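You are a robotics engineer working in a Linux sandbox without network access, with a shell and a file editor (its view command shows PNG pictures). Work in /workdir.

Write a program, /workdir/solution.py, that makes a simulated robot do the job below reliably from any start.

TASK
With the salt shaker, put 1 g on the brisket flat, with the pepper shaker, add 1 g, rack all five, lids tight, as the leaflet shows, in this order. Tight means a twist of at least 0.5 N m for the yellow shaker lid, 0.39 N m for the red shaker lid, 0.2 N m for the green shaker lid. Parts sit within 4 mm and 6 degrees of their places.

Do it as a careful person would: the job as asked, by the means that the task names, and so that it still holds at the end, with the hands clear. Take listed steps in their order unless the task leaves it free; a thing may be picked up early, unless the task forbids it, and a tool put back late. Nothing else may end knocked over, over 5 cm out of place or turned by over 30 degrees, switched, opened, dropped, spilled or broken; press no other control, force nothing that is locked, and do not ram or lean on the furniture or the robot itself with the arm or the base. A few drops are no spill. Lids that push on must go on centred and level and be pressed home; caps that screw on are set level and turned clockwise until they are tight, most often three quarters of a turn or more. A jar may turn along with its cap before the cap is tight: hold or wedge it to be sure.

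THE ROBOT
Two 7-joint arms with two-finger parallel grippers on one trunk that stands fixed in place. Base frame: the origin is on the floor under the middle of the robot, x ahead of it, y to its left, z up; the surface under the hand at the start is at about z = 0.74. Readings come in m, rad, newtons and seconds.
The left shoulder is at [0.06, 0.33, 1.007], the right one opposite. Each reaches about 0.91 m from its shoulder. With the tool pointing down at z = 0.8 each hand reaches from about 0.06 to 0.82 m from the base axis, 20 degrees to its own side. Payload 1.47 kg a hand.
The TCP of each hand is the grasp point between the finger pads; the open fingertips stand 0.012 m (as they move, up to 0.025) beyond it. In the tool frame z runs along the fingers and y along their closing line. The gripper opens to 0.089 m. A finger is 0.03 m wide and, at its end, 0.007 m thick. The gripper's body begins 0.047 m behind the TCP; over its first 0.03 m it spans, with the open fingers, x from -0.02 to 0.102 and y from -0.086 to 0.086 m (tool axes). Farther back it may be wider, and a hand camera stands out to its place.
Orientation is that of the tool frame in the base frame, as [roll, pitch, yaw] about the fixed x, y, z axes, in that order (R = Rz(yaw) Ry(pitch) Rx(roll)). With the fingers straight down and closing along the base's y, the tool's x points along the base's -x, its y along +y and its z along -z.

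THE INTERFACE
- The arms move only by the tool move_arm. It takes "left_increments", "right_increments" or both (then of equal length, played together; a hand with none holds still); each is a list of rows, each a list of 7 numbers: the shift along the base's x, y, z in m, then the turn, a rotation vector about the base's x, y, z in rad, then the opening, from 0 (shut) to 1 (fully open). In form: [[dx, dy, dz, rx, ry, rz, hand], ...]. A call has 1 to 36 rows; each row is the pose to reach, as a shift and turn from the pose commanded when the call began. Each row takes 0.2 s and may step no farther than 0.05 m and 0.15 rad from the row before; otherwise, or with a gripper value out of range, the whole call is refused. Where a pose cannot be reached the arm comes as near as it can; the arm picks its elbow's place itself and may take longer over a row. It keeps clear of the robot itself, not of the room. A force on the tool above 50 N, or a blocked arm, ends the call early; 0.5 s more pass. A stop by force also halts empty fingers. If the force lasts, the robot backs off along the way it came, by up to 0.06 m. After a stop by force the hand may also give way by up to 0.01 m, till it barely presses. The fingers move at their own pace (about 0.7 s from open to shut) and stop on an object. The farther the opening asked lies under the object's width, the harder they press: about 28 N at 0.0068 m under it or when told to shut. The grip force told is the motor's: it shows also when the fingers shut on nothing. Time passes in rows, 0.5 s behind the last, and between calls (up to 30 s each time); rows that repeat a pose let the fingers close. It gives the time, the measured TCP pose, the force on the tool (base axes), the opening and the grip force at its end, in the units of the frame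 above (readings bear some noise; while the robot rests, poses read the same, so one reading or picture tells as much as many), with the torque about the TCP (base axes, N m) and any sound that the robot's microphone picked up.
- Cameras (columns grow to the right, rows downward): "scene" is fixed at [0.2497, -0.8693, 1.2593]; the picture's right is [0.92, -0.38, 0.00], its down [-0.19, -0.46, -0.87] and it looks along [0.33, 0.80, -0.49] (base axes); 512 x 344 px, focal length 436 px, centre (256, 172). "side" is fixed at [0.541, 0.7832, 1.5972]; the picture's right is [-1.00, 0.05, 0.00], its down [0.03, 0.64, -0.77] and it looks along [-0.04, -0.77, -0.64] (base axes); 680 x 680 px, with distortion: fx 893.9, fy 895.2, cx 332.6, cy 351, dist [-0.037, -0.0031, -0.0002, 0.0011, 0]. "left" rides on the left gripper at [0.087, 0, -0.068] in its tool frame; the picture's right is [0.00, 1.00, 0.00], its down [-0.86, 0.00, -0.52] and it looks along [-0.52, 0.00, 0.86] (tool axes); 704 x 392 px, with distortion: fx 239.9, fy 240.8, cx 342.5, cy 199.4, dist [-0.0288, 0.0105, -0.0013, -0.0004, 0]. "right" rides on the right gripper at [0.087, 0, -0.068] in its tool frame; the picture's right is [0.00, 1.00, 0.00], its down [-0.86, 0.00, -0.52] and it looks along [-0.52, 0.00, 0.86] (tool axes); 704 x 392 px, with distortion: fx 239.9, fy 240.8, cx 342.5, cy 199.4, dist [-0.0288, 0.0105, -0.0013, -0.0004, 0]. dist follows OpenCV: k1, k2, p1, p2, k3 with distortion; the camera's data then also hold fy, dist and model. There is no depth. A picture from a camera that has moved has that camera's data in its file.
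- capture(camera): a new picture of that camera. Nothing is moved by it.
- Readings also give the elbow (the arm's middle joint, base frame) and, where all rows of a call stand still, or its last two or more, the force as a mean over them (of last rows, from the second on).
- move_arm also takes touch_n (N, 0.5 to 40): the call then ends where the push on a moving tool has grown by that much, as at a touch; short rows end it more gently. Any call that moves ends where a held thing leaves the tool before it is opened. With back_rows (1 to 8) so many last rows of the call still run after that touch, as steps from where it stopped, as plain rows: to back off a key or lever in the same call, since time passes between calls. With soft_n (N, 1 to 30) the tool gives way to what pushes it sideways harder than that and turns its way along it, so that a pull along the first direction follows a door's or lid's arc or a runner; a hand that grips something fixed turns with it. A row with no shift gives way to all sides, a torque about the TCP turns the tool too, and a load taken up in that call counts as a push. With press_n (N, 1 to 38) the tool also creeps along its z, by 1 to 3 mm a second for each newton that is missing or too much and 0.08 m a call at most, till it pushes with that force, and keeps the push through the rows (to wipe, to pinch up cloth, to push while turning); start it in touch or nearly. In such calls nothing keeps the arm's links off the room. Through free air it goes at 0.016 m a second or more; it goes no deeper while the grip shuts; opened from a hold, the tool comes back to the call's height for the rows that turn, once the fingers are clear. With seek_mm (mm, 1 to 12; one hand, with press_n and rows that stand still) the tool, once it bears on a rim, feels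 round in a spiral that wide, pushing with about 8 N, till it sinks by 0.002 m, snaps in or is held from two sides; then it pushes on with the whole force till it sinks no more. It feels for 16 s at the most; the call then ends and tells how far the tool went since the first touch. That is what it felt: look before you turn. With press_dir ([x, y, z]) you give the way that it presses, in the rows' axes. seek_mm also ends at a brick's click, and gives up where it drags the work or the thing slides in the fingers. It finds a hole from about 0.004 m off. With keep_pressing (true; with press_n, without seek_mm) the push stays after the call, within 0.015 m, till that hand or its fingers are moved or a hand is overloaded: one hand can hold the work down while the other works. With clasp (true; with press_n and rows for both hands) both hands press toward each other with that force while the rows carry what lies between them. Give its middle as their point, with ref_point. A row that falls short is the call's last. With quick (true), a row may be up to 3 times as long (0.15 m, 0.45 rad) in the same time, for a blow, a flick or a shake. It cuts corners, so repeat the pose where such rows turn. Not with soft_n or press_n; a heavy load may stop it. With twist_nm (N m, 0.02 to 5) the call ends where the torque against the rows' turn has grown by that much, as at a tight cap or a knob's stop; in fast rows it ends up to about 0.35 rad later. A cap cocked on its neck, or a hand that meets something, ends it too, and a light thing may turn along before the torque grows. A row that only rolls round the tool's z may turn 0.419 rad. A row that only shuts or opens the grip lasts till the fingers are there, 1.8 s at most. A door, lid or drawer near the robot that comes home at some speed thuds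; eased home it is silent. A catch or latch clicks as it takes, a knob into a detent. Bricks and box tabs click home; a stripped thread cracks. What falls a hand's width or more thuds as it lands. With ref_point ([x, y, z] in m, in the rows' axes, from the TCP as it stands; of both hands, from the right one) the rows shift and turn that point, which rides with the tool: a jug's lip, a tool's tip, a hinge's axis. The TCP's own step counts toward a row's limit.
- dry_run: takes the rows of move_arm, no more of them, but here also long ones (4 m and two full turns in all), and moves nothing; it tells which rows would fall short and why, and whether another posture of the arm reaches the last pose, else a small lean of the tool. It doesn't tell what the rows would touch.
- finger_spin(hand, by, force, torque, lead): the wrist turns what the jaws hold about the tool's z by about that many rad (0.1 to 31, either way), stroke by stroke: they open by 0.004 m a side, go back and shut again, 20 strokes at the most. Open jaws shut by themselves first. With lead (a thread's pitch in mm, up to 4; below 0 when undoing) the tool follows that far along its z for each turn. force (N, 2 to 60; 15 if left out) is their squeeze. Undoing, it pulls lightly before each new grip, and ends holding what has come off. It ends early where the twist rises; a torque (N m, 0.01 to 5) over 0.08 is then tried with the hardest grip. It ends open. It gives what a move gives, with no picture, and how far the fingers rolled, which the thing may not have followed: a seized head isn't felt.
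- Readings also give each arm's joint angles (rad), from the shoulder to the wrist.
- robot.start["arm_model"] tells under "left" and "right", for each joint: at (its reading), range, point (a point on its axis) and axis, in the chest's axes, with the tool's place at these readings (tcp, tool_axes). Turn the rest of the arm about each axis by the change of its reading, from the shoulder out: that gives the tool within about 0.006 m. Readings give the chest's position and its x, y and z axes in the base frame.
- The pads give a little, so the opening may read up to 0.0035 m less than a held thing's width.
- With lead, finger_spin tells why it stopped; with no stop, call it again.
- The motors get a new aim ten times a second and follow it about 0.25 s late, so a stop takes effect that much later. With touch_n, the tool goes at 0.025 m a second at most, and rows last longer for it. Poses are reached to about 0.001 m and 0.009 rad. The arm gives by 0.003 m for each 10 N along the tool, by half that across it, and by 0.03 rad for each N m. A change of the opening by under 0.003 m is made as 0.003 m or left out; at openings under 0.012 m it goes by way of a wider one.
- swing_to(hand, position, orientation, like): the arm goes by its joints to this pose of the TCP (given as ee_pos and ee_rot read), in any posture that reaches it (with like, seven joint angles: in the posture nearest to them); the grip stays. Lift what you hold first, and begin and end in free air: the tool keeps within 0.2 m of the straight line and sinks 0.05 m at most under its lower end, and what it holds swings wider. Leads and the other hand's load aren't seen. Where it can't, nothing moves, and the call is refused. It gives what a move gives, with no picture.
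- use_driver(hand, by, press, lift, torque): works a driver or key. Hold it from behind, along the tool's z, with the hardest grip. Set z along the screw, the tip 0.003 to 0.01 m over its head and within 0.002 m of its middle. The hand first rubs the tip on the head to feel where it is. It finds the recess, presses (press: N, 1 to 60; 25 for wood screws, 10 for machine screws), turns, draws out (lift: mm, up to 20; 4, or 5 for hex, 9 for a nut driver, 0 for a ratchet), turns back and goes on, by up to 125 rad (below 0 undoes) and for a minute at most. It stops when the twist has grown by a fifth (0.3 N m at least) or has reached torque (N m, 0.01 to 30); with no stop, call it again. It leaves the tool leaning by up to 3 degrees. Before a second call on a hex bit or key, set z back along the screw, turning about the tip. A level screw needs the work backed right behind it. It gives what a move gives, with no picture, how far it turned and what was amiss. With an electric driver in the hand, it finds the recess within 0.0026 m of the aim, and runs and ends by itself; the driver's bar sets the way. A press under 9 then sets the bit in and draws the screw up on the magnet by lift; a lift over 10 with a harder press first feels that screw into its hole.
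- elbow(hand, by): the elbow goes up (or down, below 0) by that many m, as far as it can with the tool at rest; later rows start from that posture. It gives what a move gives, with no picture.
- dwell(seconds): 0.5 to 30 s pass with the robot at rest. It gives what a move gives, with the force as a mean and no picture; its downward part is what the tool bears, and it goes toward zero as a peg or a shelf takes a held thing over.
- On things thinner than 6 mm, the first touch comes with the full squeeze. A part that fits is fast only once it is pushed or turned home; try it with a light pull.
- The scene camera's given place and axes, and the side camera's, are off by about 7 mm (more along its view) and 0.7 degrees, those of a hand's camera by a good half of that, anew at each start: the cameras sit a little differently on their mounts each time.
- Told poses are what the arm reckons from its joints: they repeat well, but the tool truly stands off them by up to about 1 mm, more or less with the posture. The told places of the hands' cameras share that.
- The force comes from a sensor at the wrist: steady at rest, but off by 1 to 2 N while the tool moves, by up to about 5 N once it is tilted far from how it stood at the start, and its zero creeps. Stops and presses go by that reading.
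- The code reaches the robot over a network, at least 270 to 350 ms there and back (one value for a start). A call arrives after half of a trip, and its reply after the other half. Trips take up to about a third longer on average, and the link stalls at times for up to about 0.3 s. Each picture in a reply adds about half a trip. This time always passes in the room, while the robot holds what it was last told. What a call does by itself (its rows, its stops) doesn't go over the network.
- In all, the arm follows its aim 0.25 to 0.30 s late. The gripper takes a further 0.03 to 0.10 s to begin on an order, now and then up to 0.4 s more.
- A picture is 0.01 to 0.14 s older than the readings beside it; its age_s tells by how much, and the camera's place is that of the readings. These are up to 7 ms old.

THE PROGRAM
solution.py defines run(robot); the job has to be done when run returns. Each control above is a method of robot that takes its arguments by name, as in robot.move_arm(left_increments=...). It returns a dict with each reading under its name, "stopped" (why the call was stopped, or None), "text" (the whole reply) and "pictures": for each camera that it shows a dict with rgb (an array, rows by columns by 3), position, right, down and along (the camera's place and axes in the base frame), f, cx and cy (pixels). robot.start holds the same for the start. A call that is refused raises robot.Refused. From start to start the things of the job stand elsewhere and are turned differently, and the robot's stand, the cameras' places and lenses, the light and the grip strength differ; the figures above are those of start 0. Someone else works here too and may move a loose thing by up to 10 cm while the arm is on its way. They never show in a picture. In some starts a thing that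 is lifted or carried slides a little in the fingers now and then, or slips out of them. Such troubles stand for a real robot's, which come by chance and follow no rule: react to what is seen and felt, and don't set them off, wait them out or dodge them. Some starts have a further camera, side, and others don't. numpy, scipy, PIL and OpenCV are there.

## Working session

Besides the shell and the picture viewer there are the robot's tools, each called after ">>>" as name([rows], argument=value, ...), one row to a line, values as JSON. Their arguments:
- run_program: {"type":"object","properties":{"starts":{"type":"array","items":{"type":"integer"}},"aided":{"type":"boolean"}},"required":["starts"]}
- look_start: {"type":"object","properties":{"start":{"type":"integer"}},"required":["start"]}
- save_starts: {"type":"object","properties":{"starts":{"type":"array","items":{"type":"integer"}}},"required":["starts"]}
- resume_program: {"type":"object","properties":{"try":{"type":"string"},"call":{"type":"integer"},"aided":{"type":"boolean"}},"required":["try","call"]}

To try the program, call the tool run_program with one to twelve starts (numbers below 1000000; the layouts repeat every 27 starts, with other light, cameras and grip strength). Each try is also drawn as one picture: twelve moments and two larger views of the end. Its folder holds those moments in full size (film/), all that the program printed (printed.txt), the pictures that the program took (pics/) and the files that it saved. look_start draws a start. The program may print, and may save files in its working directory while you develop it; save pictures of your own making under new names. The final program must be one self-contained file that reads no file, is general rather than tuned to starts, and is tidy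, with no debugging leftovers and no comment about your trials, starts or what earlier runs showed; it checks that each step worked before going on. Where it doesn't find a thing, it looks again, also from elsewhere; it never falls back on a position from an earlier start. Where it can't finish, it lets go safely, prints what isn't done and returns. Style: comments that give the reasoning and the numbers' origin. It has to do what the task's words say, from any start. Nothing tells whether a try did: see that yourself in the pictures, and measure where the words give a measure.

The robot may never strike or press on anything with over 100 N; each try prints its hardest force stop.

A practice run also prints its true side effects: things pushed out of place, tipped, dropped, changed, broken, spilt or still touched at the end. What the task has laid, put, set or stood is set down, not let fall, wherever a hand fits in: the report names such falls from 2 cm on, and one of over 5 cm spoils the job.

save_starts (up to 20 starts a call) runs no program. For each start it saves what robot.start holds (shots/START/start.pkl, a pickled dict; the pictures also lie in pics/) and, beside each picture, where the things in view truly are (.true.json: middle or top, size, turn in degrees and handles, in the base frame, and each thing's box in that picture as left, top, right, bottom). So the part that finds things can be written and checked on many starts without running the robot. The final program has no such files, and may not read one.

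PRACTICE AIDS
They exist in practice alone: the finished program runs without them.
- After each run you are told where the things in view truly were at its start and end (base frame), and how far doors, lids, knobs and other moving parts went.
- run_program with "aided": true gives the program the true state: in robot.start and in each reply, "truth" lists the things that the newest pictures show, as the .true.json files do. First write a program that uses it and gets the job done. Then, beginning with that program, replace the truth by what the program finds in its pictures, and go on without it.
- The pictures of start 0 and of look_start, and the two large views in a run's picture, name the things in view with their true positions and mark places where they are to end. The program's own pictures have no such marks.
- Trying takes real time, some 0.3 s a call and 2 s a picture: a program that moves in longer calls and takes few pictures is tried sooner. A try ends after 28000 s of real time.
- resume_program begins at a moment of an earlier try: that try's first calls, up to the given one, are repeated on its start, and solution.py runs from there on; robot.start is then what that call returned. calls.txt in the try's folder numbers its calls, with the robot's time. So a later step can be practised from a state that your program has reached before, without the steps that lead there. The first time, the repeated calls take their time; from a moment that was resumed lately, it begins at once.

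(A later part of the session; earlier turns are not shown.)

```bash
    def swing(self, pose):
        joints, _ = self.chain.solve([pose])
        self.reply = self.robot.swing_to(hand=self.hand, position=pose[0].tolist(), like=joints[0].tolist(),
                                         orientation=Rotation.from_matrix(pose[1]).as_euler("xyz").tolist())
        self.aim = self.pose
        if self.reply["stopped"]:
            raise Trouble(f"the {self.hand} arm stopped: {self.reply['stopped']}")

    def _felt(self, count):
        """Force and moment in the tool's axes, as a mean of so many readings at rest."""
        felt = []
        for k in range(count):
            if k:
                self.reply = self.robot.dwell(seconds=0.5)
            felt.append(np.array([self.reading("ft_force"), self.reading("moment")]) @ self.pose[1])
        return np.mean(felt, axis=0)

    def tare(self, count=1):
        self.zero = self._felt(count)

    def wrench(self, point, count=1):
        """The force on the tool and its moment about a point, as grown since the tare."""
        force, moment = (self._felt(count) - self.zero) @ self.pose[1].T
        return force, moment + np.cross(self.pose[0] - point, force)


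EOF
cat > src/p4_plan.py <<'EOF'
# ---------------------------------------------------------------- choosing how to hold and carry

HOVER = 0.965  # TCP height for travel: the fingertips pass over the skewers
CARRY = CADDY_FLOOR + 0.12  # a carried thing's foot passes 16 mm over the racked lids
ASIDE = 0.07  # from this far back the camera sees past what the hand holds
PINCH = 0.016  # a thing's axis passes the pads this far behind their tips
PLAY = 0.012  # the fingers open this much wider than the thing
AZIMUTH_STEP = 15 * DEG
LEANS = np.array([0, 15, 25, 35, 45, 52]) * DEG
SCREW_LEANS = LEANS[:4]
SIDE_LEANS = np.array([65, 55]) * DEG

# A jar tilted by 14 degrees bears on both sides of its ring (4 mm of play, 22 mm deep).
WEDGE_TILT = 13 * DEG
WEDGE_TWIST = 57 * DEG
# The fingers must close along the tilt, or the lid works out of them; they start ahead of it.
WEDGE_LEAD = 18 * DEG

SHAKING_TILT = 145 * DEG
SHAKING_HEIGHT = MEAT_TOP + 0.14
SHAKING_STROKE = 0.05


@dataclass(eq=False)
class Hold:
    """A way to hold an upright thing at some place, and to come and go."""
    arm: Arm
    thing: Thing
    lean: float
    azimuth: float
    grasp: np.ndarray
    retreat: float
    inserting: bool
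    cost: float

    def pose(self, top, rise=0.0, back=0.0):
        axes = tool_axes(self.azimuth, self.lean)
        return top - axes @ self.grasp + rise * UP - back * heading(self.azimuth), axes

    def route(self, top):
        """Poses from the thing's place up to the travelling height."""
        seat = self.pose(top)
        over = CARRY - (top[2] - self.thing.height)
        hover = self.pose(top, max(over, HOVER - seat[0][2]), self.retreat)
        if self.inserting:
            return [seat, self.pose(top, over), self.pose(top, over, self.retreat), hover]
        tips = posed(hand_points(2 * self.thing.radius), seat)[:, 2].min()
        return [seat, self.pose(top, min(top[2] - tips, 0.045) + 0.014), hover]


def grasp_of(thing, lean, depth=0.018):
    """Where a thing's top is to sit in the tool frame; the pads pinch a shaker `depth` under it."""
    if thing.kind == "lid":
        # The pads' lowest corner stays 2.5 mm over the bench, or reaches 3 mm under a lid on its jar.
        depth = thing.height - PINCH * np.cos(lean) - PAD_HALF * np.sin(lean) + (0.003 if thing.placed else -0.0025)
    return (fingertip(2 * thing.radius) - PINCH) * UP + depth * up_in_tool(lean)


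def load_points(thing, grasp, lean):
    return cylinder_points(grasp, thing.radius, thing.height, up_in_tool(lean))


def tightness(gap):
    """Cost of passing something closely: nothing from 20 mm on, and forbidden under 2 mm."""
    return np.inf if gap < 0.002 else 5 * max(0.0, 1 - gap / 0.02) ** 2


def wedged(pose, top, way, tilt, twist):
    """The pose that holds a racked jar's lid once the jar is tilted that way and the lid twisted."""
    foot = at_height(top, CADDY_FLOOR)
    pose = spun(spun(pose, foot, -twist * UP), foot + 0.02 * way, tilt * np.cross(UP, way))
    return shifted(pose, -0.003 * way * tilt / WEDGE_TILT)  # the foot slides back to the ring's wall


def tipping(meat, lean, azimuth, sense):
    """Poses that roll a tin from upright to mouth down, with its stream aimed at the meat all along."""
    poses = []
    for share in np.linspace(0, 1, 31):
        axes = tool_axes(azimuth, lean + share * (SHAKING_TILT - 2 * lean)) @ turn(sense * share * np.pi * UP)
        height = HOVER + min(1.0, 1.5 * share) * (SHAKING_HEIGHT - HOVER)
        # The grains land 0.095 m along the tin's axis from the fingers.
        poses.append((at_height(meat - 0.095 * axes @ up_in_tool(lean), height), axes))
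    return poses


class Planner:
    """Chooses hands, leans and paths that the arms reach and that pass clear of everything."""

    def __init__(self, scene, arms):
        self.scene, self.arms = scene, arms

    def gap(self, poses, points, ignore=()):
        return self.scene.clearance(np.concatenate([posed(points, pose) for pose in poses]), ignore)

    def holds(self, arm, thing, top, leans, inserting=False, depth=0.018, every=False):
        """The cheaper ways (or every way) for an arm to hold a thing with its top here."""
        radial = azimuth_of(top - arm.shoulder)
        holds = [Hold(arm, thing, lean, radial + k * AZIMUTH_STEP,
                      arm.grasp if arm.load is thing else grasp_of(thing, lean, depth), retreat, inserting,
                      0.12 * abs(k) + 3 * retreat)
                 for lean in leans for k in range(-8, 9) for retreat in ((ASIDE,) if inserting else (0.0, ASIDE))]
        routes = [hold.route(top) for hold in holds]
        joints, reached = arm.chain.solve([pose for route in routes for pose in route])
        reached = reached.reshape(len(holds), -1).all(1)
        elbows = joints[:, 3].reshape(len(holds), -1)
        ignore = (thing, self.scene.host_of(thing)) if inserting or thing.placed else (thing,)
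        kept, best = [], dict.fromkeys(leans, np.inf)
        for k in sorted(np.flatnonzero(reached), key=lambda k: holds[k].cost):
            hold, route = holds[k], routes[k]
            # The wrist is 0.25 m behind the TCP and has to keep away from the trunk.
            if not every and hold.cost > best[hold.lean] + 0.5 or posed(-0.25 * UP, route[-1])[0] < 0.2:
                continue
            upper = route[1:2] + along(route[1:], 0.025, ROW_TWIST)
            hand = hand_points(2 * thing.radius + PLAY)
            gap = min(self.gap(between(route[1], route[0], 0.025, ROW_TWIST) + upper, hand, ignore),
                      self.gap(upper, load_points(thing, hold.grasp, hold.lean), ignore))
            hold.cost += tightness(gap) + 2 * max(0.0, 1.0 - elbows[k].min()) + 3 * max(0.0, elbows[k].max() - 2.6)
            if np.isfinite(hold.cost):
                kept.append(hold)
                best[hold.lean] = min(best[hold.lean], hold.cost)
        return sorted(kept, key=lambda hold: hold.cost)

    def carry(self, arm, load, start, end):
        """A path for a loaded hand: straight if that is clear, else higher or nearer the robot."""
        points = np.concatenate([hand_points(0.05), load])
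        for shift in ((0, 0, 0), (0, 0, 0.06), (-0.08, 0, 0.06), (-0.16, 0, 0.0), (-0.16, 0, 0.06)):
            path = [shifted(start, shift), shifted(end, shift), end] if any(shift) else [end]
            poses = along([start] + path, 0.02, ROW_TWIST)
            needed = min(0.012, self.gap([start, end], points) - 0.002)
            if self.gap(poses, points) > needed and arm.chain.solve(poses[::3])[1].all():
                return path
        return None

    def transfer(self, thing, goal, inserting, busy):
        """The best hold to take a thing by so that the same hand can put it at the goal; or None."""
        pairs = []
        for arm in self.arms:
            picks = self.holds(arm, thing, thing.top, LEANS)
            leans = sorted({pick.lean for pick in picks})
            places = self.holds(arm, thing, goal, leans, inserting) if leans else []
            # Upright holds are the surest, and a change of hands takes time.
            pairs += [(pick.cost + place.cost + 3 * pick.lean ** 2 + 0.5 * pick.lean + 0.4 * (arm is not busy)
                       + 0.2 * abs(pick.azimuth - place.azimuth), pick, place)
                      for pick, place in product(picks, places)
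                      if pick.lean == place.lean and abs(pick.azimuth - place.azimuth) < 2.4]
        for _, pick, place in sorted(pairs, key=lambda pair: pair[0])[:12]:
            if self.carry(pick.arm, load_points(thing, pick.grasp, pick.lean), pick.route(thing.top)[-1],
                          place.route(goal)[-1]):
                return pick
        return None

    def placing(self, arm, goal, inserting):
        """The best hold for the arm's load at the goal and the path to its hovering pose; or None."""
        now = azimuth_of(np.cross(UP, arm.pose[1][:, 1]))
        holds = self.holds(arm, arm.load, goal, [arm.lean], inserting)
        for hold in sorted(holds, key=lambda hold: hold.cost + 0.2 * abs(wrap(hold.azimuth - now)))[:8]:
            route = hold.route(goal)
            path = self.carry(arm, load_points(arm.load, arm.grasp, arm.lean), arm.pose, route[-1])
            if path and arm.can_follow(path + route[::-1]):
                return hold, path
        return None

    def free_spots(self, thing, near):
        """Places for a thing's top where it would stand well apart from all else, nearest first."""
        spots = [np.array([x, y, BENCH + thing.height])
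                 for x, y in product(np.arange(0.42, 0.70, 0.025), np.arange(-0.3, 0.31, 0.025))]
        spots.sort(key=lambda spot: length((spot - near) * LEVEL))
        return (spot for spot in spots
                if self.scene.clearance(at_height(spot, BENCH + 0.005)[None], (thing,)) > thing.radius + 0.04)

    def side_hold(self, tin):
        """The best hold on a tin's side, by the hand on the brisket's side of the bench."""
        arm = min(self.arms, key=lambda arm: length(arm.shoulder - self.scene.meat))
        holds = self.holds(arm, tin, tin.top, SIDE_LEANS, depth=0.045)
        return min(holds, key=lambda hold: hold.cost + 6 * (SIDE_LEANS[0] - hold.lean), default=None)

    def seasoning(self, arm):
        """The path that brings the arm's tin over the meat, and the poses that tip it there; or None."""
        load = load_points(arm.load, arm.grasp, arm.lean)
        points = np.concatenate([hand_points(0.05), load])
        radial = azimuth_of(self.scene.meat - arm.shoulder)
        options = []
        for k, sense in product(range(-4, 5), (1, -1)):
            poses = tipping(self.scene.meat, arm.lean, radial + k * AZIMUTH_STEP, sense)
            cost = tightness(self.gap(poses[::2], points) - 0.008) + 0.3 * abs(abs(k) - 1.5)
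            if np.isfinite(cost):
                options.append((cost, poses))
        for _, poses in sorted(options, key=lambda option: option[0]):
            path = self.carry(arm, load, arm.pose, poses[0])
            if path and arm.can_follow(path + poses[::3] + [shifted(poses[-1], SHAKING_STROKE * UP)]):
                return path, poses
        return None

    def screwing(self, lid):
        """How to screw a racked jar's lid down; or None.

        Gives the hold to wedge the jar by, the azimuths between which strokes can run, and
        the way to tilt the jar.
        """
        options = []
        for arm in self.arms:
            holds = self.holds(arm, lid, lid.top, SCREW_LEANS, every=True)
            for lean in SCREW_LEANS:
                fan = {round((hold.azimuth - holds[0].azimuth) / AZIMUTH_STEP): hold
                       for hold in holds[::-1] if hold.lean == lean}
                for (k, hold), side in product(fan.items(), (1, -1)):
                    low = high = k
                    while high - low < 10 and (low - 1 in fan or high + 1 in fan):
                        low, high = (low - 1, high) if low - 1 in fan and (k - low < 5 or high + 1 not in fan) else (
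                            low, high + 1)
                    way = heading(hold.azimuth + side * np.pi / 2 - WEDGE_LEAD)
                    # The wedging push meets the bench 0.08 m from the jar; the caddy must not tip.
                    support = sum(self.scene.beside_caddy(lid.top + way * np.arange(0.005, 0.09, 0.01)[:, None]) < 0)
                    if high - low >= 2 and support >= 5:
                        cost = 0.5 * hold.cost + 2.5 * lean + 0.4 * (9 - support) + 8 / (high - low)
                        options.append((cost, hold, (fan[high].azimuth, fan[low].azimuth), way))
        best, least = None, np.inf
        for cost, hold, span, way in sorted(options, key=lambda option: option[0]):
            if cost >= least:
                break
            poses = [wedged(hold.pose(lid.top), lid.top, way, tilt, twist)
                     for tilt in (0.0, 1.15 * WEDGE_TILT) for twist in np.linspace(0, WEDGE_TWIST, 4)]
            points = np.concatenate([hand_points(2 * lid.radius), load_points(lid, hold.grasp, hold.lean)])
            cost += tightness(self.gap(poses, points, (lid, self.scene.host_of(lid))))
            if cost < least and hold.arm.chain.solve(poses)[1].all():
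                best, least = (hold, span, way), cost
        return best

    def can_swing(self, arm, pose):
        """Does the hand pass well clear of everything if the joints go straight to this pose?"""
        joints = np.linspace(arm.reading("joint angles"), arm.chain.solve([pose])[0][0], 16)
        poses = list(zip(*arm.chain.forward(joints)[:2]))
        return self.scene.room is None or self.gap(poses, hand_points(FULL_OPEN)) > 0.025

    @staticmethod
    def viewpoint(arm, point, azimuths, distance, lean):
        """The first pose within reach that looks at a point along one of these azimuths; or None."""
        poses = [(at_height(point - distance * heading(azimuth), 1.0), tool_axes(azimuth, lean))
                 for azimuth in azimuths]
        return next((pose for pose, reached in zip(poses, arm.chain.solve(poses)[1]) if reached), None)


EOF
cat > src/p5_job.py <<'EOF'
# ---------------------------------------------------------------- the job

# Weighed over many strokes, one stroke gives 0.19 g of salt or 0.10 g of pepper; tipping the
# tin adds half a stroke's worth.
STROKES_A_GRAM = {"white": 6, "black": 11}
TIGHT = {"yellow": 0.5, "red": 0.39, "green": 0.2}  # N m, from the task

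# A hand that is aimed into something fixed pushes with about this many N for each m.
STIFFNESS = 1150.0
# The thread has a 3 mm pitch and seats within a turn and a half.
PITCH = 0.003
RUN_DOWN = 600 * DEG

# Where each hand looks at the bench from: TCP, azimuth, lean.  At a lean of 31 degrees the
# camera looks straight down.  The upright poses turn it right round, which calibrates it.
SURVEY = {"left": [((0.50, 0.30, 1.02), 0, 31), ((0.68, 0.20, 1.00), -10, 31), ((0.52, 0.05, 1.00), -30, 31),
                   ((0.60, 0.12, 0.99), -110, 0), ((0.62, 0.17, 0.99), 70, 0)],
          "right": [((0.42, -0.40, 1.03), 0, 31), ((0.62, -0.36, 1.02), 0, 31), ((0.64, -0.12, 1.00), 20, 31),
                    ((0.46, -0.07, 1.00), 35, 31), ((0.58, -0.15, 0.99), -70, 0), ((0.58, -0.15, 0.99), 110, 0)]}


def drawn_in(pose):
    """A pose brought to where nothing tall stands, so that the arm can swing from it."""
    return np.array([min(pose[0][0], 0.6), pose[0][1], max(pose[0][2], 1.0)]), pose[1]


class Job:
    """The steps of the task, and the skills that they share."""

    def __init__(self, robot):
        self.robot = robot
        self.arms = [Arm(robot, hand) for hand in HANDS]
        self.scene = Scene()
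        self.planner = Planner(self.scene, self.arms)
        self.busy = None  # the arm that last worked
        self.strokes_owed = dict(STROKES_A_GRAM)
        self.fastened = set()

    # ------------------------------------------------ going about and looking

    def swing(self, arm, pose):
        arm.resting, self.scene.open_tracks = False, {}
        if self.planner.can_swing(arm, pose):
            arm.swing(pose)
            return
        for here, goes in ((arm.pose, True), (pose, False)):
            if goes and length(drawn_in(here)[0] - here[0]) > 0.01:
                arm.move([drawn_in(here)])
        arm.swing(drawn_in(pose))
        arm.move([pose])

    def park(self, arm):
        if not arm.resting:
            self.swing(arm, arm.rest_pose)
            arm.resting = True

    def travel(self, arm, pose):
        """Bring an empty hand to a pose, with the other one out of its way."""
        for other in self.arms:
            if other is not arm:
                self.park(other)
        self.swing(arm, pose)
        self.busy = arm

    def survey(self, views=(), doubtful=None):
        """Look over the whole bench and find everything; a doubtful part may be placed or not."""
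        views = list(views)
        for sidestep in ((0.0, 0.0, 0.0), (-0.06, 0.05, 0.03)):
            for arm in self.arms:
                for place, azimuth, lean in SURVEY[arm.hand]:
                    self.travel(arm, (np.add(place, sidestep), tool_axes(azimuth * DEG, lean * DEG)))
                    arm.move([arm.aim], FULL_OPEN)  # lets the arm settle for the picture
                    views.append(arm.view(self.scene.mounts[arm.hand]))
            missing = self.scene.take_in(views)
            if missing and doubtful and doubtful.placed:
                doubtful.placed = False
                missing = self.scene.take_in(views)
                doubtful.placed = bool(missing)
            if not missing:
                return
        raise Trouble("not found standing upright: " + ", ".join(missing))

    def look(self, arm):
        """Take a picture.  Gives the things seen, and whether anything has been moved."""
        view = arm.view(self.scene.mounts[arm.hand])
        before = {thing: thing.top for thing in self.scene.exposed()}
        seen = self.scene.watch(view)
        if arm.load:
            self.see_load(arm, view)
        return seen, any(length(thing.top - top) > 0.012 for thing, top in before.items())

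    @staticmethod
    def see_load(arm, view):
        """Measure where the held thing sits in the fingers; it may have slid."""
        thing, (position, axes) = arm.load, arm.pose
        axis = axes @ up_in_tool(arm.lean)
        top, match, visible = fit_top(view, thing, thing.top, view.clear, axis, reaches=(6.0, 3.0, 2.0))
        slid, slid_match, _ = max(
            (fit_top(view, thing, thing.top - drop * axis, view.clear, axis, np.eye(3), (8.0, 4.0, 2.0))
             for drop in (0.0, 0.005, 0.010, 0.016)), key=lambda fit: fit[1])
        # Its size tells its depth only to a millimetre or two.
        if slid_match > match + 0.1 or slid_match >= match and abs(slid[2] - top[2]) > 0.003:
            top, match = slid, slid_match
        if match > 0.75 and visible > 0.5:
            thing.top, arm.grasp = top, (top - position) @ axes

    # ------------------------------------------------ taking and putting

    def reach_for(self, thing, plan):
        """Bring open fingers round a thing, looking on the way; `plan` chooses the hold."""
        for _ in range(4):
            hold = plan()
            if hold is None:
                raise Trouble(f"no hand gets at the {thing.name}")
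            arm = hold.arm
            self.travel(arm, hold.route(thing.top)[-1])
            arm.move([hold.route(thing.top)[-1]], FULL_OPEN)
            seen, moved = self.look(arm)
            if thing not in seen:
                raise Trouble(f"the {thing.name} is not where it was")
            if moved:
                continue
            _, above, hover = hold.route(thing.top)
            arm.way_out = [hover]
            arm.move([above], 2 * thing.radius + PLAY)
            seen, moved = self.look(arm)
            if not moved and thing not in seen:
                # Either it has just gone, or it shows badly from so near.
                arm.move([hover])
                seen, moved = self.look(arm)
                moved |= thing not in seen
                if not moved:
                    arm.move([above])
            if not moved:
                route = hold.route(thing.top)
                arm.way_out = route[1:]
                if not arm.move([shifted(route[1], -0.005 * UP), route[0]], step=0.005, touch_n=4):
                    self.scene.open_tracks = {}
                    return hold
            self.leave(arm)
        raise Trouble(f"the fingers did not get round the {thing.name}")

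    @staticmethod
    def leave(arm):
        path, arm.way_out = arm.way_out, []
        if path:
            arm.move(path)

    @staticmethod
    def pinch(arm, thing):
        arm.grip(0.0)
        if abs(arm.width - 2 * thing.radius) > 0.007:
            raise Trouble(f"the fingers shut to {arm.width:.3f} m, which is not the {thing.name}")

    def take(self, thing, plan):
        """Pick a thing up and bring it to the travelling height; returns the arm."""
        arm = self.reach_for(thing, plan).arm
        self.pinch(arm, thing)
        position, axes = arm.pose
        arm.grasp = (thing.top - position) @ axes * (1, 0, 1)  # the fingers centre it between them
        arm.lean = np.arctan2(axes[2, 0], -axes[2, 2])
        arm.load, thing.held = thing, True
        self.leave(arm)
        self.look(arm)
        return arm

    def let_go(self, arm):
        arm.aim = arm.pose
        opening = 2 * arm.load.radius + PLAY
        arm.forget_load()
        arm.grip(opening)
        self.scene.open_tracks = {}
        self.leave(arm)

    def set_down(self, arm, spots):
        """Stand the load on the bench, at the first of these places that it can be brought to."""
        for spot, _ in zip(spots, range(12)):
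            plan = self.planner.placing(arm, spot, False)
            if plan is None:
                continue
            hold, path = plan
            route = hold.route(spot)
            arm.move(path)
            self.look(arm)
            hold.grasp, arm.way_out = arm.grasp, route[1:]
            arm.move([route[1]])
            touched = arm.move([hold.pose(spot, -0.008)], step=0.005, touch_n=3)
            # A thing that has slid in the fingers touches a few mm early; a lid under it, 17 mm.
            if touched and arm.load.top[2] < spot[2] + 0.012:
                self.let_go(arm)
                return
            self.leave(arm)
        raise Trouble(f"found no place to stand the {arm.load.name}")

    def take_for_seat(self, thing):
        """Take a part by a hold that serves at its seat, by way of the bench's middle if none does."""
        def direct():
            return self.planner.transfer(thing, self.scene.seat_of(thing), True, self.busy)

        try:
            return self.take(thing, direct)
        except Trouble:
            if thing.held or direct():
                raise
        middle = np.array([0.5, 0.0, BENCH])
        spot = next(self.planner.free_spots(thing, middle), None)
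        if spot is None:
            raise Trouble(f"found no place to hand the {thing.name} over")
        arm = self.take(thing, lambda: self.planner.transfer(thing, spot, False, self.busy))
        self.set_down(arm, self.planner.free_spots(thing, middle))
        return self.take(thing, direct)

    def line_up(self, arm):
        """Carry the load to just short of its seat, and look at both from there; returns the hold."""
        thing, host = arm.load, self.scene.host_of(arm.load)
        for _ in range(4):
            plan = self.planner.placing(arm, self.scene.seat_of(thing), True)
            if plan is None:
                raise Trouble(f"the {thing.name} cannot be brought to its seat")
            hold, path = plan
            aside, hover = hold.route(self.scene.seat_of(thing))[2:]
            arm.move(path + [hover])
            seen, moved = self.look(arm)
            if not moved and hover[0][2] > aside[0][2] + 0.02:
                arm.way_out = [hover]
                arm.move([aside, aside])
                near, moved = self.look(arm)
                seen += near
            if moved:
                self.leave(arm)
            elif host in seen or host.kind == "ring" and sum(t.kind == "ring" or t.placed for t in seen) > 1:
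                hold.grasp = arm.grasp
                return hold
            else:
                break
        raise Trouble(f"the {host.name} is not where it was")

    def insert(self, arm):
        """Lower a shaker into its ring or a lid over its shaker, feeling for the middle."""
        hold, thing = self.line_up(arm), arm.load
        seat = self.scene.seat_of(thing)
        # The rims meet this far above the seat, and a lid rests on its thread or bead 4 mm above it.
        rim, sunk = (RING_TOP - CADDY_FLOOR, 0.006) if thing.kind == "shaker" else (0.0135, 0.0085)
        route = hold.route(seat)
        arm.way_out = [route[1], route[-1]]
        arm.move([route[1], hold.pose(seat, rim + 0.006)])
        for _ in range(9):
            arm.move([hold.pose(seat, rim + 0.004)])
            arm.tare()
            arm.move([hold.pose(seat, rim + 0.002), hold.pose(seat, -0.005)], step=0.003, touch_n=3)
            if thing.top[2] > seat[2] + sunk:
                arm.move([shifted(arm.aim, -0.004 * UP)], pressing=True)
            if thing.top[2] < seat[2] + sunk:
                return hold
            # It stands on the rim, and the moment tells on which side.  A lid has to go
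            # towards that side, a shaker away from it.
            _, moment = arm.wrench(thing.top - thing.height * UP, 2)
            arm.move([shifted(arm.pose, 0.004 * UP)], pressing=True)
            seat = seat + 0.001 * unit(np.cross(UP, moment)) * (1 if thing.kind == "lid" else -1)
        raise Trouble(f"the {thing.name} does not go down onto its seat")

    def leave_seated(self, arm):
        """Let go of a part at its seat, and see that it stays there."""
        thing = arm.load
        thing.placed = True
        if thing.kind == "shaker" or thing in self.fastened:
            thing.top = at_height(thing.top, self.scene.seat_of(thing)[2])
        self.let_go(arm)
        if thing not in self.look(arm)[0] or length((thing.top - self.scene.host_of(thing).top) * LEVEL) > 0.006:
            raise Trouble(f"the {thing.name} does not show at its seat")

    # ------------------------------------------------ the steps

    def season(self, colour):
        """Shake a gram out of a tin over the brisket, and stand the tin back."""
        tin = self.scene.things["shaker", colour]
        if not self.strokes_owed[colour]:
            return
        places = []

        def side_hold():
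            places[:] = [tin.top]
            return self.planner.side_hold(tin)

        arm = self.take(tin, side_hold)
        for _ in range(3):
            plan = self.planner.seasoning(arm)
            if plan is None:
                raise Trouble("the brisket is out of reach")
            path, poses = plan
            arm.move(path)
            if self.meat_stays(arm):
                break
        arm.play([(pose, 0.0) for pose in poses + poses[-1:]])
        # Up and down as fast as rows go; each end is repeated so that the stroke is whole.
        stroke = [(shifted(poses[-1], SHAKING_STROKE * UP), 0.0)] * 2 + [(poses[-1], 0.0)] * 2
        arm.way_out = poses[::-3]
        while self.strokes_owed[colour]:
            count = min(6, self.strokes_owed[colour])
            self.strokes_owed[colour] -= count
            arm.play(stroke * count, quick=True)
        arm.way_out = []
        arm.play([(pose, 0.0) for pose in poses[::-1]])
        self.set_down(arm, chain(places, self.planner.free_spots(tin, places[0])))

    def meat_stays(self, arm):
        """The tin hides the meat from its own hand, so the other hand checks that it is still there."""
        other = next(a for a in self.arms if a is not arm)
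        side = np.sign(arm.shoulder[1])
        pose = self.planner.viewpoint(other, self.scene.meat, side * DEG * np.array([90, 75, 60]), 0.32, 50 * DEG)
        if pose is None:
            return True
        self.swing(other, pose)
        view = other.view(self.scene.mounts[other.hand])
        self.park(other)
        meat = meat_sighting(view, view.clear_above(MEAT_TOP, self.scene.parts()))
        # From so low a viewpoint its middle is only good to 25 mm.
        if meat is None or length(meat - self.scene.meat) < 0.035:
            return True
        self.scene.meat = meat
        return False

    def rack(self, colour):
        shaker = self.scene.things["shaker", colour]
        if not shaker.placed:
            arm = self.take_for_seat(shaker)
            self.insert(arm)
            self.leave_seated(arm)

    def press_lid(self, colour):
        """Put a tin's lid on and press it until it clicks."""
        lid = self.scene.things["lid", colour]
        if not lid.placed:
            arm = self.take_for_seat(lid)
            self.insert(arm)
        elif lid in self.fastened:
            return
        else:
            arm = self.take_hold_of_seated(lid)
        rest, give = arm.aim, np.zeros(3)
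        # It clicks at 11 to 14 N; the pads begin to slip at 30 N.
        for push in (8, 14, 18, 22, 26):
            give += (arm.wrench(lid.top)[0] * (1, 1, -1) * (1, 1, -1) - push * UP) / STIFFNESS
            arm.move([shifted(rest, give)], step=0.004, pressing=True)
            if "snap" in arm.reply["text"]:
                self.fastened.add(lid)
                break
        arm.move([arm.pose], step=0.005, pressing=True)
        self.leave_seated(arm)
        if lid not in self.fastened:
            raise Trouble(f"the {lid.name} did not click")

    def take_hold_of_seated(self, lid):
        def plan():
            holds = [hold for arm in self.arms for hold in self.planner.holds(arm, lid, lid.top, LEANS)]
            return min(holds, key=lambda hold: hold.cost + 3 * hold.lean, default=None)

        hold = self.reach_for(lid, plan)
        arm = hold.arm
        self.pinch(arm, lid)
        arm.tare()
        arm.load, arm.grasp, arm.lean, lid.held = lid, hold.grasp, hold.lean, True
        return arm

    def screw_lid(self, colour):
        """Put a jar's lid on, run it down its thread and tighten it."""
        lid = self.scene.things["lid", colour]
        if not lid.placed:
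            arm = self.take_for_seat(lid)
            self.insert(arm)
            self.leave_seated(arm)
        plans = []

        def plan():
            plans[:] = [self.planner.screwing(lid)]
            return plans[0] and plans[0][0]

        # The goal lies 15 % and the sensor's noise above what the task asks.
        goal, best, turns = 1.15 * TIGHT[colour] + 0.02, 0.0, RUN_DOWN
        for _ in range(4):
            hold = self.reach_for(lid, plan)
            _, span, way = plans[0]
            self.run_down(hold, span, turns)
            best = max(best, self.tighten(hold, way, goal))
            lid.top = at_height(lid.top, self.scene.seat_of(lid)[2])
            self.leave(hold.arm)
            if best >= goal:
                break
            turns = RUN_DOWN / 2 if best < 0.15 else 0.0  # under 0.15 N m it has not met its seat yet
        if best < 1.06 * TIGHT[colour]:
            raise Trouble(f"the {lid.name} took only {best:.2f} N m")
        self.fastened.add(lid)

    def press_down(self, arm, pose, push):
        """Push straight down from a pose; returns the offset of the aim that does it.

        The arm gives slantwise, so the sideways force is measured and taken out.
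        """
        give = -push * UP / STIFFNESS
        arm.move([shifted(pose, give)], step=0.005, pressing=True)
        return give + (arm.wrench(pose[0])[0] - push * UP) / STIFFNESS

    def run_down(self, hold, span, total):
        """Turn a lid clockwise in strokes, pressing so that its thread takes and the jar stands still."""
        arm, lid, azimuth = hold.arm, hold.thing, hold.azimuth
        loose = 2 * lid.radius + 0.008

        def arc(start, end):
            azimuths = np.linspace(start, end, int(abs(end - start) / ROW_TWIST) + 2)
            return [replace(hold, azimuth=a).pose(lid.top) for a in azimuths]

        give = None
        while total > 0:
            end = max(span[1], span[0] - max(total, 0.5))
            arm.play([(pose, loose) for pose in arc(azimuth, span[0])])
            stroke = arc(span[0], end)
            arm.move(stroke[:1])
            if give is None:
                arm.tare()
            self.pinch(arm, lid)
            if give is None:
                give = self.press_down(arm, stroke[0], 9.0)
            arm.play([(shifted(stroke[0], give / 2), 0.0)] * 2
                     + [(shifted(pose, give - UP * PITCH * k * ROW_TWIST / (2 * np.pi)), 0.0)
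                        for k, pose in enumerate(stroke)] + [(stroke[-1], 0.0)] * 3 + [(stroke[-1], loose)])
            total, azimuth = total - (span[0] - end), end
        arm.play([(pose, loose) for pose in arc(azimuth, hold.azimuth)])

    def tighten(self, hold, way, goal):
        """Twist a lid with its jar wedged in the ring; returns the greatest twist that it bore.

        Upright, the jar turns along from 0.1 N m on.  Pressed with 10 N and tilted against
        its ring with 5 N, it holds 0.7 N m; from 7 N on the caddy would slide.
        """
        arm, lid = hold.arm, hold.thing
        start = hold.pose(lid.top)
        arm.move([start])
        self.pinch(arm, lid)
        arm.tare(3)
        upright = give = self.press_down(arm, start, 10.0)
        axis = turn(WEDGE_TILT * np.cross(UP, way)) @ UP
        twist, torques, best = 0.0, [0.0], 0.0
        for _ in range(28):
            arm.move([shifted(wedged(start, lid.top, way, WEDGE_TILT, twist), give)], step=0.005, twist=0.07,
                     pressing=True)
            force, moment = arm.wrench(posed(hold.grasp, arm.pose))
            torques.append(moment @ axis)
            best = max(best, np.mean(torques[-2:]))  # one reading is good to 0.02 N m
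            if best >= goal or twist >= WEDGE_TWIST:
                break
            lack = 5.0 * way - 10.0 * UP + force
            give = give + 0.9 * lack / STIFFNESS
            if lack @ way < 1.5:
                twist += 0.06
        # Ease the twist and the wedge, stand the jar up still pressed, and only then unload it.
        twist -= 0.03
        arm.move([shifted(wedged(start, lid.top, way, WEDGE_TILT, twist), give - 5.0 * way / STIFFNESS),
                  shifted(wedged(start, lid.top, way, 0.0, twist), upright), wedged(start, lid.top, way, 0.0, twist)],
                 step=0.005, twist=0.05, pressing=True)
        arm.grip(2 * lid.radius + 0.008)
        arm.way_out = [shifted(arm.aim, 0.035 * UP)] + hold.route(lid.top)[-1:]
        return best

    def check_rack(self):
        """See from above that all five lids sit over their rings."""
        unseen = {self.scene.things["lid", colour] for colour in COLOURS}
        middle = at_height(self.scene.caddy, BENCH)
        for arm in sorted(self.arms, key=lambda arm: arm is not self.busy):
            pose = self.planner.viewpoint(arm, middle, [azimuth_of(middle - arm.shoulder)], 0.1, 31 * DEG)
            if pose and unseen:
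                self.travel(arm, pose)
                arm.move([pose], FULL_OPEN)
                unseen -= {lid for lid in self.look(arm)[0]
                           if length((lid.top - ring_top(self.scene.caddy, lid.colour)) * LEVEL) < 0.006}
        if unseen:
            raise Trouble("not seen in the rack: " + ", ".join(lid.name for lid in unseen))

    # ------------------------------------------------ order and recovery

    def clear_hands(self):
        """Stand down whatever is held, and lift the hands off the work."""
        for arm in self.arms:
            if arm.load and arm.load.placed:
                arm.forget_load()
            if not arm.load and arm.opening < arm.width:
                arm.aim = arm.pose
                arm.grip(min(arm.width + PLAY, FULL_OPEN))
            self.leave(arm)
            if arm.load:
                self.set_down(arm, self.planner.free_spots(arm.load, arm.load.top))

    def steps(self):
        """What is to be done, in order: (name, action, the part that it places)."""
        def part(kind, colour):
            return self.scene.things[kind, colour]

        return ([(f"{SPICE[c]} on the brisket", partial(self.season, c), None) for c in ("white", "black")]
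                + [(f"rack the {SPICE[c]}", partial(self.rack, c), part("shaker", c)) for c in JARS]
                + [(f"screw on the {c} lid", partial(self.screw_lid, c), part("lid", c)) for c in JARS]
                + [(f"rack the {SPICE[c]}", partial(self.rack, c), part("shaker", c)) for c in TINS]
                + [(f"press on the {c} lid", partial(self.press_lid, c), part("lid", c)) for c in TINS]
                + [("the last check", self.check_rack, None)])

    def attempt(self, action, part):
        """Run a step; after trouble clear the hands, look over the bench afresh and run it again."""
        for tries_left in range(4, -1, -1):
            try:
                if tries_left < 4:
                    self.clear_hands()
                    self.survey(doubtful=part)
                return action()
            except (Trouble, self.robot.Refused) as trouble:
                print(f"Trouble: {trouble}")
                if not tries_left or str(trouble).startswith("not found"):
                    raise

    def run(self):
        steps = self.steps()
        try:
            self.survey([arm.view(self.scene.mounts[arm.hand], self.robot.start) for arm in self.arms])
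            while steps:
                self.attempt(*steps[0][1:])
                steps.pop(0)
        except (Trouble, self.robot.Refused) as trouble:
            print(f"Stopped, {trouble}.  Not done: {', '.join(name for name, _, _ in steps)}.")
        else:
            print("Seasoned, racked and capped.")
        for tidy in [self.clear_hands] + [partial(self.park, arm) for arm in self.arms]:
            try:
                tidy()
            except (Trouble, self.robot.Refused) as trouble:
                print(f"While clearing the hands: {trouble}")


def run(robot):
    Job(robot).run()
EOF
sed -i 's/^from functools import lru_cache/from functools import lru_cache, partial/; s/^from itertools import combinations, product/from itertools import chain, combinations, product/' src/p0_head.py
python3 - <<'EOF'
s=open('/workdir/src/p5_job.py').read()
s=s.replace('''        for here, goes in ((arm.pose, True), (pose, False)):
            if goes and length(drawn_in(here)[0] - here[0]) > 0.01:
                arm.move([drawn_in(here)])
''','''        arm.move([drawn_in(arm.pose)])
''').replace("(arm.wrench(lid.top)[0] * (1, 1, -1) * (1, 1, -1) - push * UP)","(arm.wrench(lid.top)[0] - push * UP)")
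open('/workdir/src/p5_job.py','w').write(s)
EOF
python3 dev/t_sc.py; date
```

```text
[] 12.8
0 mean err [0.8 1.4] worst 2.6 meat [-7.  7.] yaw 0.3 n [8, 8, 10, 8, 7, 4, 8, 9, 6, 8, 10, 7, 6, 4]
[] 11.6
2 mean err [-0.4 -0. ] worst 1.2 meat [3. 0.] yaw 0.4 n [11, 10, 10, 9, 9, 7, 9, 8, 4, 6, 6, 11, 6, 9]
[] 9.7
5 mean err [ 0.3 -0.3] worst 1.4 meat [ 2. -1.] yaw 0.3 n [9, 8, 11, 10, 10, 4, 9, 12, 4, 6, 9, 9, 9, 10]
[] 10.7
14 mean err [1.3 1. ] worst 2.9 meat [5. 1.] yaw 0.4 n [10, 9, 7, 8, 10, 7, 11, 10, 7, 5, 8, 6, 7, 6]
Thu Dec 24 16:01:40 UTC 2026
```

```bash
cd /workdir; ls; wc -l src/*.py dev/*.py; cat src/p0_head.py
```

```text
__pycache__
dev
lay.py
mont.py
pics
runs
shots
solution.py
src
start0
v
vv.py
   189 src/p0_head.py
   331 src/p1_vision.py
   258 src/p2_scene.py
   168 src/p3_arm.py
   242 src/p4_plan.py
   534 src/p5_job.py
   122 dev/base.py
    21 dev/e1.py
     8 dev/e2.py
     9 dev/e3.py
    16 dev/e4.py
   110 dev/e5.py
    31 dev/e6.py
    11 dev/e7.py
    11 dev/g1.py
    10 dev/k1.py
    75 dev/lib5.py
    33 dev/t_cal.py
    27 dev/t_h.py
    16 dev/t_ov.py
     4 dev/t_p.py
     6 dev/t_sc.py
    29 dev/t_st.py
    30 dev/t_vis.py
    14 dev/t_w.py
    33 dev/tl.py
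    37 dev/vis0.py
  2375 total
"""Season the brisket with salt and pepper, then rack and cap the five shakers.

The leaflet's order is kept: three jars into the rings of their colours, their
lids screwed on, two tins into their rings, their lids pressed on.  Everything
is found with the hand cameras.  Lengths are in m and in the base frame unless
said otherwise; a pose is a pair (TCP position, matrix of the tool's axes).
"""
from dataclasses import dataclass, replace
from functools import lru_cache, partial
from itertools import chain, combinations, product

import cv2
import numpy as np
from scipy import ndimage
from scipy.optimize import least_squares, linear_sum_assignment
from scipy.signal import fftconvolve
from scipy.spatial.transform import Rotation

HANDS = ("left", "right")
UP = np.array([0.0, 0.0, 1.0])
LEVEL = np.array([1.0, 1.0, 0.0])
DEG = np.pi / 180
BENCH = 0.74

# Things go by their colour.  The sizes below are measured on the things themselves.
JARS = ("green", "red", "yellow")
TINS = ("black", "white")
COLOURS = JARS + TINS
SPICE = {"green": "thyme", "red": "paprika", "yellow": "garlic", "black": "pepper", "white": "salt"}
MEAT_TOP = BENCH + 0.04
CADDY_FLOOR = BENCH + 0.012
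CADDY_HALF = np.array([0.112, 0.075])
RING_TOP = BENCH + 0.034
RING_WALL = 0.004
RING_PLACES = {"yellow": (-0.074, 0.036), "red": (0.0, 0.036), "green": (0.074, 0.036),
               "white": (-0.040, -0.036), "black": (0.040, -0.036)}
# Height, radius of the body, radius of the top face: (for a jar, for a tin).
SIZES = {"shaker": ((0.100, 0.023, 0.0214), (0.095, 0.026, 0.0242)),
         "lid": ((0.017, 0.024, 0.0238), (0.017, 0.027, 0.0268)),
         "ring": ((0.022, 0.028, 0.028), (0.022, 0.031, 0.031))}
# How far a lid that is home stands above its shaker's sieve.
LID_CROWN = 0.0035


@dataclass(eq=False)
class Thing:
    """A shaker, a lid or one of the caddy's rings: an upright cylinder, known by the middle of its top."""
    kind: str
    colour: str
    top: np.ndarray = None
    placed: bool = False  # a shaker in its ring, a lid on its shaker
    held: bool = False

    def __post_init__(self):
        self.height, self.radius, self.face_radius = SIZES[self.kind][self.colour in TINS]
        self.name = f"{SPICE[self.colour] if self.kind == 'shaker' else self.colour} {self.kind}"


class Trouble(Exception):
    """A step did not work; the message says what was seen or felt."""


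def turn(rotvec):
    return Rotation.from_rotvec(rotvec).as_matrix()


def rotvec_of(matrix):
    return Rotation.from_matrix(matrix).as_rotvec()


def length(v):
    return np.linalg.norm(v, axis=-1)


def unit(v):
    return v / np.maximum(length(v)[..., None], 1e-12)


def heading(azimuth):
    return np.array([np.cos(azimuth), np.sin(azimuth), 0.0])


def azimuth_of(v):
    return np.arctan2(v[..., 1], v[..., 0])


def wrap(angle):
    return (angle + np.pi) % (2 * np.pi) - np.pi


def at_height(point, z):
    return np.array([point[0], point[1], z])


def posed(points, pose):
    """Points of the tool frame in the base frame."""
    return pose[0] + points @ pose[1].T


def spokes(count, axis=UP):
    """Unit vectors evenly spread round an axis."""
    first = unit(np.cross([0.0, 1.0, 0.0] if abs(axis[1]) < 0.9 else UP, axis))
    angles = np.arange(count)[:, None] * 2 * np.pi / count
    return np.cos(angles) * first + np.sin(angles) * np.cross(axis, first)


def cylinder_points(top, radius, height, axis=UP):
    return np.concatenate([top - depth * axis + radius * spokes(12, axis)
                           for depth in np.linspace(0, height, 2 + int(height / 0.02))])


def box_points(low, high, step):
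    """Points on the faces of a box."""
    axes = [np.linspace(a, b, int(np.ceil((b - a) / step)) + 1) for a, b in zip(low, high)]
    grid = np.stack(np.meshgrid(*axes, indexing="ij"), -1).reshape(-1, 3)
    return grid[(np.isclose(grid, low) | np.isclose(grid, high)).any(1)]


def ring_top(caddy, colour):
    """Middle of a ring's mouth for a caddy at (x, y, yaw)."""
    along, across = RING_PLACES[colour]
    return at_height(caddy, RING_TOP) + along * heading(caddy[2]) + across * heading(caddy[2] + np.pi / 2)


# ---------------------------------------------------------------- the hand's shape

FULL_OPEN = 0.0888
PAD_HALF = 0.015
# Palm, body, camera and the bracket opposite, as (low corner, high corner) in the tool frame.
BODY_BOXES = [((-0.020, -0.055, -0.077), (0.065, 0.055, -0.047)),
              ((-0.038, -0.055, -0.150), (0.038, 0.055, -0.070)),
              ((0.065, -0.030, -0.090), (0.105, 0.030, -0.047)),
              ((-0.062, -0.025, -0.120), (-0.030, 0.025, -0.080))]


def fingertip(width):
    """How far the tips stand beyond the TCP: they swing on 55 mm links (12 mm open, 25 mm shut)."""
    return np.sqrt(0.055 ** 2 - (width / 2 - 0.009) ** 2) - 0.030


def finger_boxes(width):
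    """Boxes round the finger on the +y side, from its tip up to its links."""
    tip, face = fingertip(width), width / 2
    return [((-PAD_HALF, face, tip - 0.020), (PAD_HALF, face + 0.008, tip)),
            ((-PAD_HALF, face, tip - 0.036), (PAD_HALF, face + 0.013, tip - 0.020)),
            ((-PAD_HALF, face, tip - 0.048), (PAD_HALF, face + 0.024, tip - 0.036)),
            ((-PAD_HALF, face, tip - 0.060), (PAD_HALF, face + 0.034, tip - 0.048)),
            ((-PAD_HALF, 0.030, -0.100), (PAD_HALF, face + 0.042, tip - 0.060))]


@lru_cache(maxsize=None)
def hand_points(width):
    """Points all over the hand and the wrist, in the tool frame."""
    fingers = [box_points(low, high, 0.012) * (1, side, 1)
               for (low, high), side in product(finger_boxes(width), (1, -1))]
    body = [box_points(low, high, 0.018) for low, high in BODY_BOXES]
    return np.concatenate(fingers + body + [cylinder_points(-0.15 * UP, 0.05, 0.15)])


def tool_axes(azimuth, lean):
    """The tool pointing down and leaned towards an azimuth, with its camera on that side."""
    c, s, lc, ls = np.cos(azimuth), np.sin(azimuth), np.cos(lean), np.sin(lean)
    return np.array([[lc * c, s, ls * c], [lc * s, -c, ls * s], [ls, 0.0, -lc]])


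def up_in_tool(lean):
    return np.array([np.sin(lean), 0.0, -np.cos(lean)])


def shifted(pose, shift):
    return pose[0] + shift, pose[1]


def spun(pose, point, rotvec):
    """A pose turned about a point."""
    return point + turn(rotvec) @ (pose[0] - point), turn(rotvec) @ pose[1]


def between(start, end, step, twist):
    """Poses on the straight way from `start` (left out) to `end`, at most a step and a twist apart."""
    shift, rotvec = end[0] - start[0], rotvec_of(end[1] @ start[1].T)
    shares = np.linspace(0, 1, int(max(length(shift) / step, length(rotvec) / twist)) + 2)[1:, None]
    return list(zip(start[0] + shares * shift, turn(shares * rotvec) @ start[1]))


def along(path, step, twist):
    return [pose for start, end in zip(path, path[1:]) for pose in between(start, end, step, twist)]
```

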